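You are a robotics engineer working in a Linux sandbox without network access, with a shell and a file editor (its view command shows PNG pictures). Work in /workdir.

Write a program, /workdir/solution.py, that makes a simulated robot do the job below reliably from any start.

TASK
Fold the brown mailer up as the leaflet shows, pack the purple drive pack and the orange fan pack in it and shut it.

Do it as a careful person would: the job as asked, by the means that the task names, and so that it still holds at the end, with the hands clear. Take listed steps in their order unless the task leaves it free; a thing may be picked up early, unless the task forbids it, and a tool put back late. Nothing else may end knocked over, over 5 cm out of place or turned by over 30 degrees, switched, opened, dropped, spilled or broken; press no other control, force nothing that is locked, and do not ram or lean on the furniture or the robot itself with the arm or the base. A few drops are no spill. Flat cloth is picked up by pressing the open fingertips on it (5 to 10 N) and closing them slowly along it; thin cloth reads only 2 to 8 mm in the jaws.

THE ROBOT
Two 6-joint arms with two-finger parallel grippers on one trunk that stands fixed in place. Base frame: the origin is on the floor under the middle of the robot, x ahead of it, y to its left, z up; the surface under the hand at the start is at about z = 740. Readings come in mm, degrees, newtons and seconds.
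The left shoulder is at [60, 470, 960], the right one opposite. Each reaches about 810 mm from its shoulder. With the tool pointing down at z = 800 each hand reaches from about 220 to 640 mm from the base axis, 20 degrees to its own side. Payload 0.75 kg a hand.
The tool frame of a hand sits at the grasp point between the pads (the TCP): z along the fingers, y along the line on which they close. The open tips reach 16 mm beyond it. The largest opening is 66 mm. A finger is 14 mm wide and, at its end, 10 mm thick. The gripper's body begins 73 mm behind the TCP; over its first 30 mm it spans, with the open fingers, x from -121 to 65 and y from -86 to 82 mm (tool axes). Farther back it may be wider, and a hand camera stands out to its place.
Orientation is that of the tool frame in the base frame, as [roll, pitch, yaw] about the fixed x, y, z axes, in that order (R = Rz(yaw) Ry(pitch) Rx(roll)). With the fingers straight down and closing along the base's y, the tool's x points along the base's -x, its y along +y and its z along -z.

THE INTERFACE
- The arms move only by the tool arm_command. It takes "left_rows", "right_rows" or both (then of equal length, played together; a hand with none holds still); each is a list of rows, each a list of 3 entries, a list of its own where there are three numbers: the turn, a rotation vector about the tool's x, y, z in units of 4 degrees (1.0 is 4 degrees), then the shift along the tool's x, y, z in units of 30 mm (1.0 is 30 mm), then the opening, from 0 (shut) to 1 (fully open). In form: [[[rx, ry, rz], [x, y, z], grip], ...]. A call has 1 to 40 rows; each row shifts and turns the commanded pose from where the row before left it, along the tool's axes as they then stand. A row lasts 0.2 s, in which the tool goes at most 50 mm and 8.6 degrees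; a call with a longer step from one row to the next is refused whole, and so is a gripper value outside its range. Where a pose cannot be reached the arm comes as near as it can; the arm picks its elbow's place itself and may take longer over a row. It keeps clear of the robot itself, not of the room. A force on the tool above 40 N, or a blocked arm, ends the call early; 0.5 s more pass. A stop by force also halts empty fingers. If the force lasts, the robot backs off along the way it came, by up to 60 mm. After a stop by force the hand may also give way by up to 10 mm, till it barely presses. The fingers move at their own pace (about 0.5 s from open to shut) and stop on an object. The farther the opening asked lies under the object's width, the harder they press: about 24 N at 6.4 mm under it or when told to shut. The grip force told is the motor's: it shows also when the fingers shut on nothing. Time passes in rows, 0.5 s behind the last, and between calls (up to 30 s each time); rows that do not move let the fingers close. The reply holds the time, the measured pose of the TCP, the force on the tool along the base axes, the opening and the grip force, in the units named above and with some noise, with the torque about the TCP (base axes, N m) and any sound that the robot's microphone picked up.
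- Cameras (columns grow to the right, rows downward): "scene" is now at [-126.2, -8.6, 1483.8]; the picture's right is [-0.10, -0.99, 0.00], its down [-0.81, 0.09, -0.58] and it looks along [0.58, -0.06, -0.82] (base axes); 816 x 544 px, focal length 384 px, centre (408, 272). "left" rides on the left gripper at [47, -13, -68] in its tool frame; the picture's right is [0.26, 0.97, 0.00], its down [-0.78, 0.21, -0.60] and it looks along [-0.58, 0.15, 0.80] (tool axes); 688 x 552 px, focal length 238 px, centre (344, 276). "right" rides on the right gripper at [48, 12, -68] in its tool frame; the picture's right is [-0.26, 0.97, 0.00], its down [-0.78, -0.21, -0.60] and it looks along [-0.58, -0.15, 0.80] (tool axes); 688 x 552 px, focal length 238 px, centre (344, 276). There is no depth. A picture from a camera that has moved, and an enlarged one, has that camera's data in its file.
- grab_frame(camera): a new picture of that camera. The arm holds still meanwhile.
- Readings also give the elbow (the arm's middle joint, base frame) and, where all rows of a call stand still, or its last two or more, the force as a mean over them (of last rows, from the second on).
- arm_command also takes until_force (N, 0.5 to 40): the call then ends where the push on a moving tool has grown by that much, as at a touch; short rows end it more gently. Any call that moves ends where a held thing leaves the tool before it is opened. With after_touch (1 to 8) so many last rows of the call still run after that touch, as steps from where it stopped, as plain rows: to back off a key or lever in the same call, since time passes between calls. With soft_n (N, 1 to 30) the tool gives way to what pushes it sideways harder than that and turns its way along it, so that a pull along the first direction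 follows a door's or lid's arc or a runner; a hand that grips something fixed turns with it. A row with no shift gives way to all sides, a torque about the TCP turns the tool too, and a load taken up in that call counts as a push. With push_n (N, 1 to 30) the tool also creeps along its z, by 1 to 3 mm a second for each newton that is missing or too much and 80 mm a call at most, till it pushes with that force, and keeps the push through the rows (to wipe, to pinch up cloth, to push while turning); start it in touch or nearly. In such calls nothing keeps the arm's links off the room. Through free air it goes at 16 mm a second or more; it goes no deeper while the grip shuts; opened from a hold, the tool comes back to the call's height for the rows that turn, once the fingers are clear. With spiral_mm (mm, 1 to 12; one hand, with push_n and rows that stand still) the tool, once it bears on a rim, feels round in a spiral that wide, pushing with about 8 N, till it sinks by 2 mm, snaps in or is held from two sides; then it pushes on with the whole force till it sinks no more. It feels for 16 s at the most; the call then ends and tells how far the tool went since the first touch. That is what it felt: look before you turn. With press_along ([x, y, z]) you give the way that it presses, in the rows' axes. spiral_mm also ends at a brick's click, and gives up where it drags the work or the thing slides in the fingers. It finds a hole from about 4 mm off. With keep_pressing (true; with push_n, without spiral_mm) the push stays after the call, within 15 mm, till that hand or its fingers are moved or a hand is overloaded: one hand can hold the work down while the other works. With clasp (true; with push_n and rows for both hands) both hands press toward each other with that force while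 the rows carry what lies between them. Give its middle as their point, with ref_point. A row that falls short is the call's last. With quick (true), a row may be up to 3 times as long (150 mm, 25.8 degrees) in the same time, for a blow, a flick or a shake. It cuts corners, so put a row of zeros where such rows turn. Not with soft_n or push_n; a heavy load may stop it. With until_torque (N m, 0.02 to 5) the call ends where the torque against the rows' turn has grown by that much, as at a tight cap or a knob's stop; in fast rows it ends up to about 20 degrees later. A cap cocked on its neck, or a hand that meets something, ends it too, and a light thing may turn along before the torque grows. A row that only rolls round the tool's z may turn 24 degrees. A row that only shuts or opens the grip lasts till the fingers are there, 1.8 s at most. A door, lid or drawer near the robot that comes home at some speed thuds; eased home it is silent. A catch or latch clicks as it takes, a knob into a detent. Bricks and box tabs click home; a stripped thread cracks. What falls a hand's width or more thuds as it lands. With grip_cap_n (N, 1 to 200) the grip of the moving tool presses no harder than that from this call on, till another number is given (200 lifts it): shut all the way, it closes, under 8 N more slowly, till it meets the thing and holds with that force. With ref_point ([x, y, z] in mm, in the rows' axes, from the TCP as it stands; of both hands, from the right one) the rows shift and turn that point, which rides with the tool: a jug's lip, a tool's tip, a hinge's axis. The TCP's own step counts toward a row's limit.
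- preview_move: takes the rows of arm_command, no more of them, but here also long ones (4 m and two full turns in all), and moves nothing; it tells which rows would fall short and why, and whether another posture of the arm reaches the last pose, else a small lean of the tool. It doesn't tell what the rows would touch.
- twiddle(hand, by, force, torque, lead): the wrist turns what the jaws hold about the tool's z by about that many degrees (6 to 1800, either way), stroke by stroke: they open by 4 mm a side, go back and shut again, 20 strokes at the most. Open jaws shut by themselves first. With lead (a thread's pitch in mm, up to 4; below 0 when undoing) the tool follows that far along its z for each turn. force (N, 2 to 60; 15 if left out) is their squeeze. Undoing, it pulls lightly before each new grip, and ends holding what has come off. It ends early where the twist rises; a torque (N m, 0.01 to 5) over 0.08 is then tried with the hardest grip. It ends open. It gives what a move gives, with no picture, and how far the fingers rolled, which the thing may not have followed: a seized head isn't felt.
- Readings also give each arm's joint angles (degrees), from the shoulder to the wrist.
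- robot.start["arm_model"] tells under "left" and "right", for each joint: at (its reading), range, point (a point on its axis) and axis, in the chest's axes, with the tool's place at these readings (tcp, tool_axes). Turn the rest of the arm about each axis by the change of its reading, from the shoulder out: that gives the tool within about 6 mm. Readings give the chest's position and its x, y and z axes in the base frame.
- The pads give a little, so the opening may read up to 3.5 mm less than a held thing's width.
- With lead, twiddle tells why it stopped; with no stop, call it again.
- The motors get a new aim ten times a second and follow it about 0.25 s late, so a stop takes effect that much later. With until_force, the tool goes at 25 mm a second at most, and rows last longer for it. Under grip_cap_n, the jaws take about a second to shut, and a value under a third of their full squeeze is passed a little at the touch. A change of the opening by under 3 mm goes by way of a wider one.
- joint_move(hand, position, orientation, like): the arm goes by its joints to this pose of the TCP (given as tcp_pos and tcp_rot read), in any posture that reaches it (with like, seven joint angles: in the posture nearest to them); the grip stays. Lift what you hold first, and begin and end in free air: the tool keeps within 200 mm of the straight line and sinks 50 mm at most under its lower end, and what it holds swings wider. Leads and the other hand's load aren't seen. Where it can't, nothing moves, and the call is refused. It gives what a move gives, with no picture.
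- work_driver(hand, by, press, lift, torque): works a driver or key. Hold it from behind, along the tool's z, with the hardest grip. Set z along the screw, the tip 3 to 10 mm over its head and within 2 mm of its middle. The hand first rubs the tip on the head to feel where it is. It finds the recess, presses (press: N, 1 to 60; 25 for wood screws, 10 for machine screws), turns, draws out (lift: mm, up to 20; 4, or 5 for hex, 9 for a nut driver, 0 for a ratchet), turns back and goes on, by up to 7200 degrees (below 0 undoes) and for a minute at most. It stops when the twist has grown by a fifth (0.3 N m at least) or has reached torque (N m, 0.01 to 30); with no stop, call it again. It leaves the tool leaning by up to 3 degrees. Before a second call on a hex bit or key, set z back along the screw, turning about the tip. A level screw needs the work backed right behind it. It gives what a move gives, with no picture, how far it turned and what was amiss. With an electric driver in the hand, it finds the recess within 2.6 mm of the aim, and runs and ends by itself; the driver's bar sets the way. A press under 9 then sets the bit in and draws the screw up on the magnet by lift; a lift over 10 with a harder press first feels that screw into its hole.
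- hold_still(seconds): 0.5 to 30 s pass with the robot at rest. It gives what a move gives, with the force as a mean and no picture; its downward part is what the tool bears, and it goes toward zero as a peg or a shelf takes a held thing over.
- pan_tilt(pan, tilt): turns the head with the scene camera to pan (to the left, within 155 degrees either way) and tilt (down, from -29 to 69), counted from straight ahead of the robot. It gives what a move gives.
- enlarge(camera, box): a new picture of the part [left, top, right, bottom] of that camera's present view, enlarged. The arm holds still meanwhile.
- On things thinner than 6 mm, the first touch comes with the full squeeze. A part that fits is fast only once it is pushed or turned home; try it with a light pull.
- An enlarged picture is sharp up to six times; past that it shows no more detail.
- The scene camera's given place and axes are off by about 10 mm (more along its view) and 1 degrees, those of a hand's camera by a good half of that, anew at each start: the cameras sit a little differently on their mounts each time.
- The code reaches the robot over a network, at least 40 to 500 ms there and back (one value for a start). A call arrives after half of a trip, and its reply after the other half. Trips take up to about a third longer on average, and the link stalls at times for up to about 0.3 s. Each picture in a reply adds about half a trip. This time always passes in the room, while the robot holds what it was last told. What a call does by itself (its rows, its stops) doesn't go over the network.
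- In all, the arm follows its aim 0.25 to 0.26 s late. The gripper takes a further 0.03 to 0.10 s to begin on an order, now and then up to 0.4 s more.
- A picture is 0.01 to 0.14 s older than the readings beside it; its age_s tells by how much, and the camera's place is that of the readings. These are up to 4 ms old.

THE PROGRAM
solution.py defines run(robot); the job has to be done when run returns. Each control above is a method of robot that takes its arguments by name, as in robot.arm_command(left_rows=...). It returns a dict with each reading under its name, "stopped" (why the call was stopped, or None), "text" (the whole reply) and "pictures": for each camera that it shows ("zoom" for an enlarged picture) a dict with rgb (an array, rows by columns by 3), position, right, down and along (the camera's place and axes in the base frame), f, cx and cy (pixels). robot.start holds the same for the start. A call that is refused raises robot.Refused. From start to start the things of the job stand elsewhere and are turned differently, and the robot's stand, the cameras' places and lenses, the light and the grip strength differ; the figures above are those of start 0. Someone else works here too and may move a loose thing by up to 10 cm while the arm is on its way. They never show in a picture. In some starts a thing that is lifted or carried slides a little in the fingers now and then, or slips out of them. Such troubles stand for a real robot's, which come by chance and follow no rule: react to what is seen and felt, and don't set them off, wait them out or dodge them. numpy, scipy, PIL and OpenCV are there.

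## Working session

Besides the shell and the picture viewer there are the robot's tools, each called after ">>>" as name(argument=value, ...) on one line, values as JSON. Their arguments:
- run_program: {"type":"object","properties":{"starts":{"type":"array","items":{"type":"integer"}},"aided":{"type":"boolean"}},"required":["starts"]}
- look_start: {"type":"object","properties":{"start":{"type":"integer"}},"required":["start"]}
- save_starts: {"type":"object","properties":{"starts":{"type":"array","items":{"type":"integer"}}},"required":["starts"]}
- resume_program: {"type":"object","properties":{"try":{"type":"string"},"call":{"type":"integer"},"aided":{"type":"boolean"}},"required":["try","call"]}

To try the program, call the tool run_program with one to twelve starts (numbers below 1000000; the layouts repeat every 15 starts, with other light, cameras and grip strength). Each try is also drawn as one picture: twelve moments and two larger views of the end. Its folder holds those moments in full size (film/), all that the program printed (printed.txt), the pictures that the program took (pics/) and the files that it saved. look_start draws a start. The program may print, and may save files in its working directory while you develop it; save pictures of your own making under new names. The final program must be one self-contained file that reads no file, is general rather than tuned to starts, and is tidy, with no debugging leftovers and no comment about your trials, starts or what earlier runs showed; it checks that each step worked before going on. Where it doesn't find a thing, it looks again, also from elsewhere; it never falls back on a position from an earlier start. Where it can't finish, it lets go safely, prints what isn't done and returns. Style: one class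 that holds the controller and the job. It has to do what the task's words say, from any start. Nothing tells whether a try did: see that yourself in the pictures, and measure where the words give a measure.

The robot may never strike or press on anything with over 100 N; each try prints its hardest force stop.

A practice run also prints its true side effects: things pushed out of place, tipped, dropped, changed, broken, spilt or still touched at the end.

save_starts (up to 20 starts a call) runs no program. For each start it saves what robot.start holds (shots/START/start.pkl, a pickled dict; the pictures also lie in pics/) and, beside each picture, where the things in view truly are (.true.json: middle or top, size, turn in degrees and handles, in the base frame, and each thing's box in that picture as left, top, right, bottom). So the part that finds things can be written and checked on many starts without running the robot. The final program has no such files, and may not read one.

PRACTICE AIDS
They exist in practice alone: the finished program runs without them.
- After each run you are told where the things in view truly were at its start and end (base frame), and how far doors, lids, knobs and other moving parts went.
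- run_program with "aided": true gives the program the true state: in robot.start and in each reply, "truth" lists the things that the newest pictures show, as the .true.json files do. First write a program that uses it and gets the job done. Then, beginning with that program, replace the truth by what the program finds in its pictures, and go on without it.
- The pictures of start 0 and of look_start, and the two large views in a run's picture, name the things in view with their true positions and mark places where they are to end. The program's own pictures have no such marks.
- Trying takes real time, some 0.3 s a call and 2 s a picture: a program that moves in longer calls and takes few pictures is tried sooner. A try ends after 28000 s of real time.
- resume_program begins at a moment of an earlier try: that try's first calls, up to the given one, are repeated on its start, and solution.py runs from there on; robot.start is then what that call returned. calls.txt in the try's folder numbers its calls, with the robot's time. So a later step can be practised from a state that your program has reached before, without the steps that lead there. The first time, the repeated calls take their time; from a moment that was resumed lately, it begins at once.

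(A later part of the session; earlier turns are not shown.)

```bash
cd /workdir; ls; wc -l src/*.py
```

```text
dev
pics
runs
shots
solution.py
src
start0
  118 src/a_head.py
   37 src/b_kin.py
   74 src/c_model.py
  202 src/d_vision.py
  216 src/e_find.py
  284 src/f_move.py
   41 src/g_job.py
  175 src/g_plan.py
  240 src/h_fold.py
  165 src/h_pack.py
   98 src/i_shut.py
   86 src/j_work.py
    4 src/z_run.py
 1740 total
```

```bash
cd /workdir; cat src/h_fold.py src/j_work.py
```

```text
    # ---------------------------------------------------------------- folding

    def set_down(self, hand, place, R, force, grip=0, surface=2, over=120):
        """Puts the fingertips on the card or the table and leaves them pressing there."""
        p = vec(*place[:2], surface + 7 * abs(R[2, 0]) + (grip / 2 + 10) * abs(R[2, 1]))
        self.travel(hand, p + 25 * Z, R, grip, over)
        self.look(hand)
        self.go(hand, (p + 10 * Z, R), (p + 1.5 * Z,), pace=5)
        self.go(hand, (p, None, None, -force * Z), least=3)

    @staticmethod
    def behind(hinge, out, upright):
        """A function that gives the pose with a finger's leading corner at an angle and a distance from a hinge."""
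        def pose(angle, distance, lean, push=0.0, press=0.0):
            swing = turn(np.cross(Z, out), lean)
            corner = vec(*hinge, 0) + distance * (out * cos(angle) + Z * sin(angle))
            return corner + swing @ (10 * out + 7 * abs(upright[2, 0]) * Z), swing @ upright, None, -push * out - press * Z
        return pose

    def pry(self, hand, pose, radius, start, tilt):
        """Raises a flat panel by pressing the back of a finger on its edge and following that edge up and inward.

        The hand leans outward by start at first and by tilt at the end.
        """
        def at(angle, *rest):
            p, *others = pose(angle, *rest)
            return p + level * Z, *others

        self.set_down(hand, *pose(0, radius + 6, start)[:2], 8, surface=0, over=90)
        level, push = self.lag(hand)[2], 9 + self.effort
        self.go(hand, at(0, radius, start, push + 4, 6), pace=1.5)
        self.go(hand, at(0, radius, start, push, 2), least=2)
        self.go(hand, at(4, radius, start, push, -2), *[at(a, radius, start, push - (push - 6) * a / 25) for a in (11, 18, 25)],
                at(35, radius, 0.6 * start, 4.5), at(45, radius - 1, 0, 3), at(56, radius - 5, tilt, 1.5), pace=4)

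    def raise_front(self, hand):
        """Raises the front wall and over-bends it, while the other hand holds the floor down."""
        s = SIDE[hand]
        pose = self.behind((-48.5, 30 * s), -U, down(-90 * s, 8))
        self.set_down(OTHER[hand], (40, -5 * s), down(108 * s, 42), 15)
        if self.angle('front') < 35:
            self.pry(hand, pose, 55.8, -20, 5)
        else:
            self.travel(hand, *pose(20, 62, -12)[:2], 0, over=90)
            self.go(hand, pose(25, 48, -8), pose(45, 45, 0), pace=5)
        self.go(hand, pose(70, 45, 5), pose(90, 42, 5), pace=4)
        self.go(hand, *[pose(a, 42, 10) for a in (105, 120, 135, 145, 153)], pace=4)
        self.call('hold_still', seconds=20)
        self.go(hand, *[pose(a, 42, 5) for a in (145, 130, 110, 90, 70)], pace=8)
        self.expect({'front': 86, 'left front ear': -12, 'right front ear': -12}, (8, 5, 5), (3, 1, 1))
        self.park(hand, 90)
        self.park(OTHER[hand])

    def on_wing(self, hand, back, lid, wing=0, grip=0, press=0, v=110):
        """The pose in which a hand pinches its wing, or the lid through it, from the side."""
        s = SIDE[hand]
        R, t = self.panel(hand + ' wing', {'back': back, 'lid': lid, hand + ' wing': wing})
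        return R @ vec(158, v * s, 1) + t, R @ down(-90 * s, 90, -90 * s), grip, -press * Z

    def lift_lid(self, hand):
        """Pries up a wing of the flat lid, pinches it, and swings the lid and the back wall upright by it."""
        s, other = SIDE[hand], OTHER[hand]
        self.set_down(other, (155, -50 * s), down(55 * s, 44), 15)
        self.expect({'back': 0, 'lid': 0}, 1, 1)
        pose = self.behind((155, 87.5 * s), s * V, down(0, 20))
        self.pry(hand, pose, 46.9, -12, 10)
        self.go(hand, pose(45, 44, 10), (vec(158, 150 * s, 30),), pace=6)
        self.expect({hand + ' wing': 28})
        R = self.on_wing(hand, 0, 0, 45)[1]
        self.go(hand, (vec(158, 140 * s, 32), R, 36))
        self.go(hand, (vec(158, 114 * s, 21), R, 24), self.on_wing(hand, 0, 0, 45, 18), pace=5)
        self.pinch(hand)
        self.expect({hand + ' wing': 45})
        self.set_down(other, (-5, -30 * s), across(other, 20, 12), 15)
        self.go(hand, *[self.on_wing(hand, a, 0, 45 - a / 2) for a in range(10, 91, 10)], pace=8)
        self.expect({'back': 90, 'lid': 0, hand + ' wing': 0})
        self.pinch(hand)
        self.go(hand, self.on_wing(hand, 90, 0, 0, 0, 7), least=2)
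        self.park(other)

    def take_lid(self, hand, v):
        """Pinches the standing lid from the side, so far from its middle."""
        self.travel(hand, *self.on_wing(hand, self.angle('back'), self.angle('lid'), v=165)[:2], 40, over=130)
        self.look(hand)
        back, lid = self.angle('back'), self.angle('lid')
        self.go(hand, self.on_wing(hand, back, lid, 0, 40, v=150), self.on_wing(hand, back, lid, 0, 30, v=v), pace=12)
        self.pinch(hand)
        self.go(hand, (None, None, None, -4 * Z), least=2)

    def leave_lid(self, hand, v):
        """Lets the lid go while still pressing, so that its spring does not shift the mailer."""
        back, lid = (90, -20) if self.angle('left outer') > 80 else (85, -17)
        self.go(hand, self.on_wing(hand, back, lid, 0, 0, 6, v), pace=4, least=3)
        self.squeeze(hand, 40)
        self.go(hand, (None, None, None, 0 * Z), self.on_wing(hand, back, lid, 0, 40, v=165))
        self.expect({'back': back - 1, 'lid': lid}, 4)

    def raise_back(self, hand):
        """Raises the back wall by the lid's wing, and over-bends it by pressing down on it."""
        if self.angle('back') < 45:
            self.lift_lid(hand)
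        else:
            self.take_lid(hand, 110)
        self.go(hand, *[self.on_wing(hand, 90 + a, -0.8 * a, -0.38 * a, 0, 7 - a / 12) for a in range(10, 61, 10)], pace=5)
        self.call('hold_still', seconds=20)
        self.go(hand, self.on_wing(hand, 135, -36, -14), self.on_wing(hand, 115, -28, -7, 0, 2), self.on_wing(hand, 100, -22, 0, 0, 5), pace=8)
        self.leave_lid(hand, 110)
        self.expect({hand + ' wing': 0})
        self.doubt(POSE, (4, 4, 2))

    def hold(self, hand):
        """Has a hand press the mailer down: by the standing lid, or, once its wing is folded, by a side wall's rim."""
        s = SIDE[hand]
        rim = vec(0, 97 * s, 56.5)
        if self.holder == hand and (self.grip[hand] == 0 or (np.abs(self.tip(hand) - rim) < (12, 6, 7)).all()):
            return
        self.free_holder()
        if self.angle(hand + ' wing') < 45:
            self.take_lid(hand, 68)
            self.go(hand, self.on_wing(hand, 90, -22, 0, 0, 10, v=68), pace=4, least=2)
            self.expect({'back': 88, 'lid': -20}, 3, 1)
            self.doubt(POSE, (3, 3, 1))
        else:
            self.travel(hand, rim + vec(0, 30 * s, 35), down(-90 * s, 36, 180), 60, over=110)
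            self.look(hand)
            self.go(hand, (rim + 12 * Z,), (rim + 2 * Z,), pace=6)
            self.go(hand, (rim, None, None, -15 * Z - 4.5 * s * V), least=5)
        self.holder = hand

    def free_holder(self):
        hand, self.holder = self.holder, None
        if hand:
            if self.grip[hand] == 0:
                self.leave_lid(hand, 68)
            self.park(hand)

    def fold_ear(self, hand, wall):
        """Sweeps an ear round with a leaning finger, low down so that its wall is not bent."""
        s, out, name = SIDE[hand], (-1 if wall == 'front' else 1), f'{hand} {wall} ear'
        reach = 139 + 3 * out + 10 * (30 < self.angle(name) < 75)

        def pose(angle, radius=33, height=17 + out):
            p = vec(out * (48.5 - radius * sin(angle)), s * (93.5 + radius * cos(angle)), height)
            if wall == 'back':
                return p, down(s * np.interp(angle, (30, 120), (-90, -68)), 42), 0
            opening = np.interp(angle, (15, 70, 100, 140), (0, 42, 42, 26))
            return p - U * (opening / 2 + min(opening, 5)), down(-90 * s, 42), opening

        self.hold(OTHER[hand])
        if wall == 'back':
            self.travel(hand, vec(75, 161 * s, 58), down(-90 * s, 42), 0, over=100)
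            self.look(hand)
            self.go(hand, pose(-40, 42), pace=10)
        else:
            self.travel(hand, vec(-90, 140 * s, 70), down(-90 * s, 12), 0, over=100)
            self.look(hand)
            self.go(hand, (vec(-90, 127 * s, 28),), (vec(-71, 126 * s, 24), down(-90 * s, 22)), pace=7)
        self.go(hand, *[pose(a) for a in np.linspace(-20, reach, 11)], pace=5)
        self.call('hold_still', seconds=10)
        self.go(hand, *[pose(a) for a in np.linspace(reach, 50, 6)], pose(45, 45, 28), pose(30, 70, 60), pace=8)
        self.expect({name: 85}, 10)

    def astride(self, hand, v, z, lean, opening):
        """The pose over a side wall in which the inner fingertip's pad is at v and z."""
        s = SIDE[hand]
        near = max(s * self.x[1], 0)
        twist = max(lean - 8, 0) * (1 + near / 150) + max(v - 125, 0) * (0.13 + near / 3000)
        return (vec(0, s * (v + opening / 2 * cos(lean)), z - opening / 2 * sin(lean)),
                turn(Z, s * twist) @ across(hand, lean, 5), opening)

    def steps(self, hand, *steps, pace=5):
        for step in steps:
            self.go(hand, self.astride(hand, *step), pace=pace)
            if np.linalg.norm(self.lag(hand)) > 12:
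                raise Failed(f'the {hand} fingers are caught on the side wall')

    def raise_side(self, hand, walls):
        """Raises a side wall, and presses its narrow top down flat so that the lower of its two creases is folded."""
        s, angles = SIDE[hand], None
        if self.angle(walls[0]) < 18:
            self.pry(hand, self.behind((0, 156.4 * s), s * V, down(0, 8, 180)), 55.9, -15, 5)
            self.steps(hand, (170, 62, 10, 0), (145, 79, 15, 0), (115, 88, 20, 0), (100, 88, 20, 0))
            self.steps(hand, (140, 95, 20, 0), (210, 85, 20, 0), pace=12)
            self.expect(dict(zip(walls, (27, 7, 32))), 6)
            angles = dict(zip(walls, ((0, 27), (0, 7), (0, 16, 32))))
        else:
            self.travel(hand, *self.astride(hand, 210, 85, 20, 0))
        self.look(hand, angles)
        if self.angle(walls[0]) < 12:
            raise Failed(f'the {hand} side wall did not come up')
        self.steps(hand, (210, 18, 20, 0), pace=12)
        self.steps(hand, (178, 19, 20, 0), (150, 32, 20, 0), (128, 43, 20, 0), (112, 48, 15, 0), (110, 60, 8, 0), (106, 71, 4, 0))
        self.steps(hand, (99, 71, 2, 0), pace=2)
        self.call('hold_still', seconds=8)
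        self.steps(hand, (96, 66, 0, 0), (95, 62, 0, 0), pace=2)
        self.press_top(hand, 10)
        self.expect(dict(zip(walls, (52, 56, 35))), 15)

    def press_top(self, hand, seconds):
        s = SIDE[hand]
        self.go(hand, self.astride(hand, 95, 61, 0, 0) + (-10 * Z - 2 * s * V,), pace=2, least=4)
        self.go(hand, self.astride(hand, 92, 58, 0, 0) + (-20 * Z - 7 * s * V,), pace=2, least=6)
        self.go(hand, self.astride(hand, 92, 58, -5, 0) + (-20 * Z - 2 * s * V,), pace=2, least=3)
        self.call('hold_still', seconds=seconds)
        self.go(hand, (None, None, None, 0 * Z), least=3)
        self.steps(hand, (90, 67, 0, 0))

    def roll_side(self, hand):
        """The inner finger rolls the side wall over the ears, while the outer finger backs it."""
        self.steps(hand, (95, 69, 5, 66), (94, 60, 28, 66), (81, 59, 27, 52), (62, 57, 19, 46), (66, 42, 12, 33), (76, 31, 5, 22))
        self.steps(hand, (72, 22, 2, 28), (74, 18, 0, 26), (84, 18, 0, 20), pace=3)

    def seat_tab(self, hand):
        """Pinches the two walls together, and draws the inner one down with a light grip till its tab clicks home."""
        self.squeeze(hand, 0)
        self.squeeze(hand, 3.5)
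        self.go(hand, (self.aimed(hand)[0] - 6 * Z, None, None, -15 * Z), pace=1.5)
        if not self.clicks:
            self.go(hand, (None, None, None, -23 * Z), least=5)
        self.go(hand, (None, None, None, -3 * Z), least=2)
        self.squeeze(hand, 22)
        self.go(hand, (None, None, None, 0 * Z), self.astride(hand, 83, 100, 0, 22), pace=8)

    def fold_side(self, hand, walls):
        """Stands a side wall up, rolls its inner half over the ears and latches it in the floor."""
        if self.angle(walls[0]) < 84 or not self.clicks:
            self.clicks = 0
            self.hold(OTHER[hand])
            self.raise_side(hand, walls)
        if not self.clicks:
            self.roll_side(hand)
            self.seat_tab(hand)
            self.expect(dict.fromkeys(walls, 80), (15, 8, 15))
        if not self.clicks:
            self.steps(hand, (95, 90, 0, 0), (95, 64, 0, 0))
            self.press_top(hand, 1)
        if not self.clicks:
            raise Failed(f'the {hand} tab did not click home')
        self.expect(dict.fromkeys(walls + [hand + ' front ear', hand + ' back ear'], 90), 0.5, 0)

    # ---------------------------------------------------------------- the job

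    def fold(self, goals, step, hand, *arguments):
        """Repeats a step until the head camera shows each of its folds within its range."""
        for self.effort in range(5):
            if self.packs and self.hindered():
                self.free_holder()
                self.lay_out()
            try:
                step(hand, *arguments)
                self.park(hand)
                self.gauge(goals)
                if all(low <= self.angle(name) <= high for name, (low, high) in goals.items()):
                    return
            except Failed:
                self.let_go()
                self.gauge(goals)
        raise Failed(', '.join(f'the {name} fold stands at {self.angle(name):.0f} degrees' for name in goals))

    def hands(self):
        """The hand on whose side the mailer lies, and the other one."""
        return HANDS if self.x[1] > 0 else HANDS[::-1]

    def get_ready(self):
        self.survey()
        self.lay_out()

    def raise_walls(self):
        self.fold({'front': (74, 105)}, self.raise_front, self.hands()[1])
        self.fold({'back': (72, 105), 'lid': (-45, 10)}, self.raise_back, self.hands()[0])

    def fold_ears(self):
        for hand in HANDS[::-1]:
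            for wall in ('back', 'front'):
                self.fold({f'{hand} {wall} ear': (68, 120)}, self.fold_ear, hand, wall)

    def fold_sides(self):
        for hand in HANDS:
            walls = [f'{hand} {name}' for name in ('outer', 'top', 'inner')]
            self.fold(dict(zip(walls, ((84, 96), (40, 96), (40, 115)))), self.fold_side, hand, walls)
            self.expect(dict.fromkeys(walls, 90), 0.5, 0)
        self.free_holder()
        self.gauge()

    def put_packs_in(self):
        for name in PACKS:
            self.pack(name)
        self.packs = {}

    def fold_flaps(self):
        near, far = self.hands()
        self.fold({'tuck': (55, 100)}, self.crease_tuck, far)
        self.fold({far + ' wing': (84, 110)}, self.fold_wing, far)
        self.fold({near + ' wing': (84, 110)}, self.fold_wing, near)

    def shut(self):
        hand = OTHER[self.holder] if self.holder else self.hands()[0]
        for _ in range(7):
            try:
                if self.lid_angle() > 22:
                    self.watch_lid(hand)
                if self.lid_angle() > 82:
                    self.park(hand)
                    return self.free_holder()
                self.hold(OTHER[hand])
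                (self.tuck_in if self.lid_angle() > 22 else self.lower_lid)(hand)
            except Failed:
                self.let_go()
                self.expect({'lid': min(self.angle('lid'), 40), 'tuck': min(self.angle('tuck'), 70)}, 5, 2)
                self.gauge()
        raise Failed('the lid does not stay shut')

    def work(self):
        stages = {'laying out the blank': self.get_ready, 'raising the front and back walls': self.raise_walls,
                  'folding in the ears': self.fold_ears, 'latching the side walls': self.fold_sides,
                  'packing': self.put_packs_in, 'folding the wings and the tuck': self.fold_flaps, 'shutting the lid': self.shut}
        for k, stage in enumerate(stages.values()):
            try:
                stage()
            except Failed as failure:
                self.let_go()
                self.put_back()
                print(f'Not done: {"; ".join(list(stages)[k:])}. Stopped because {failure}.')
                return
        print('The mailer is folded, packed and shut.')
```

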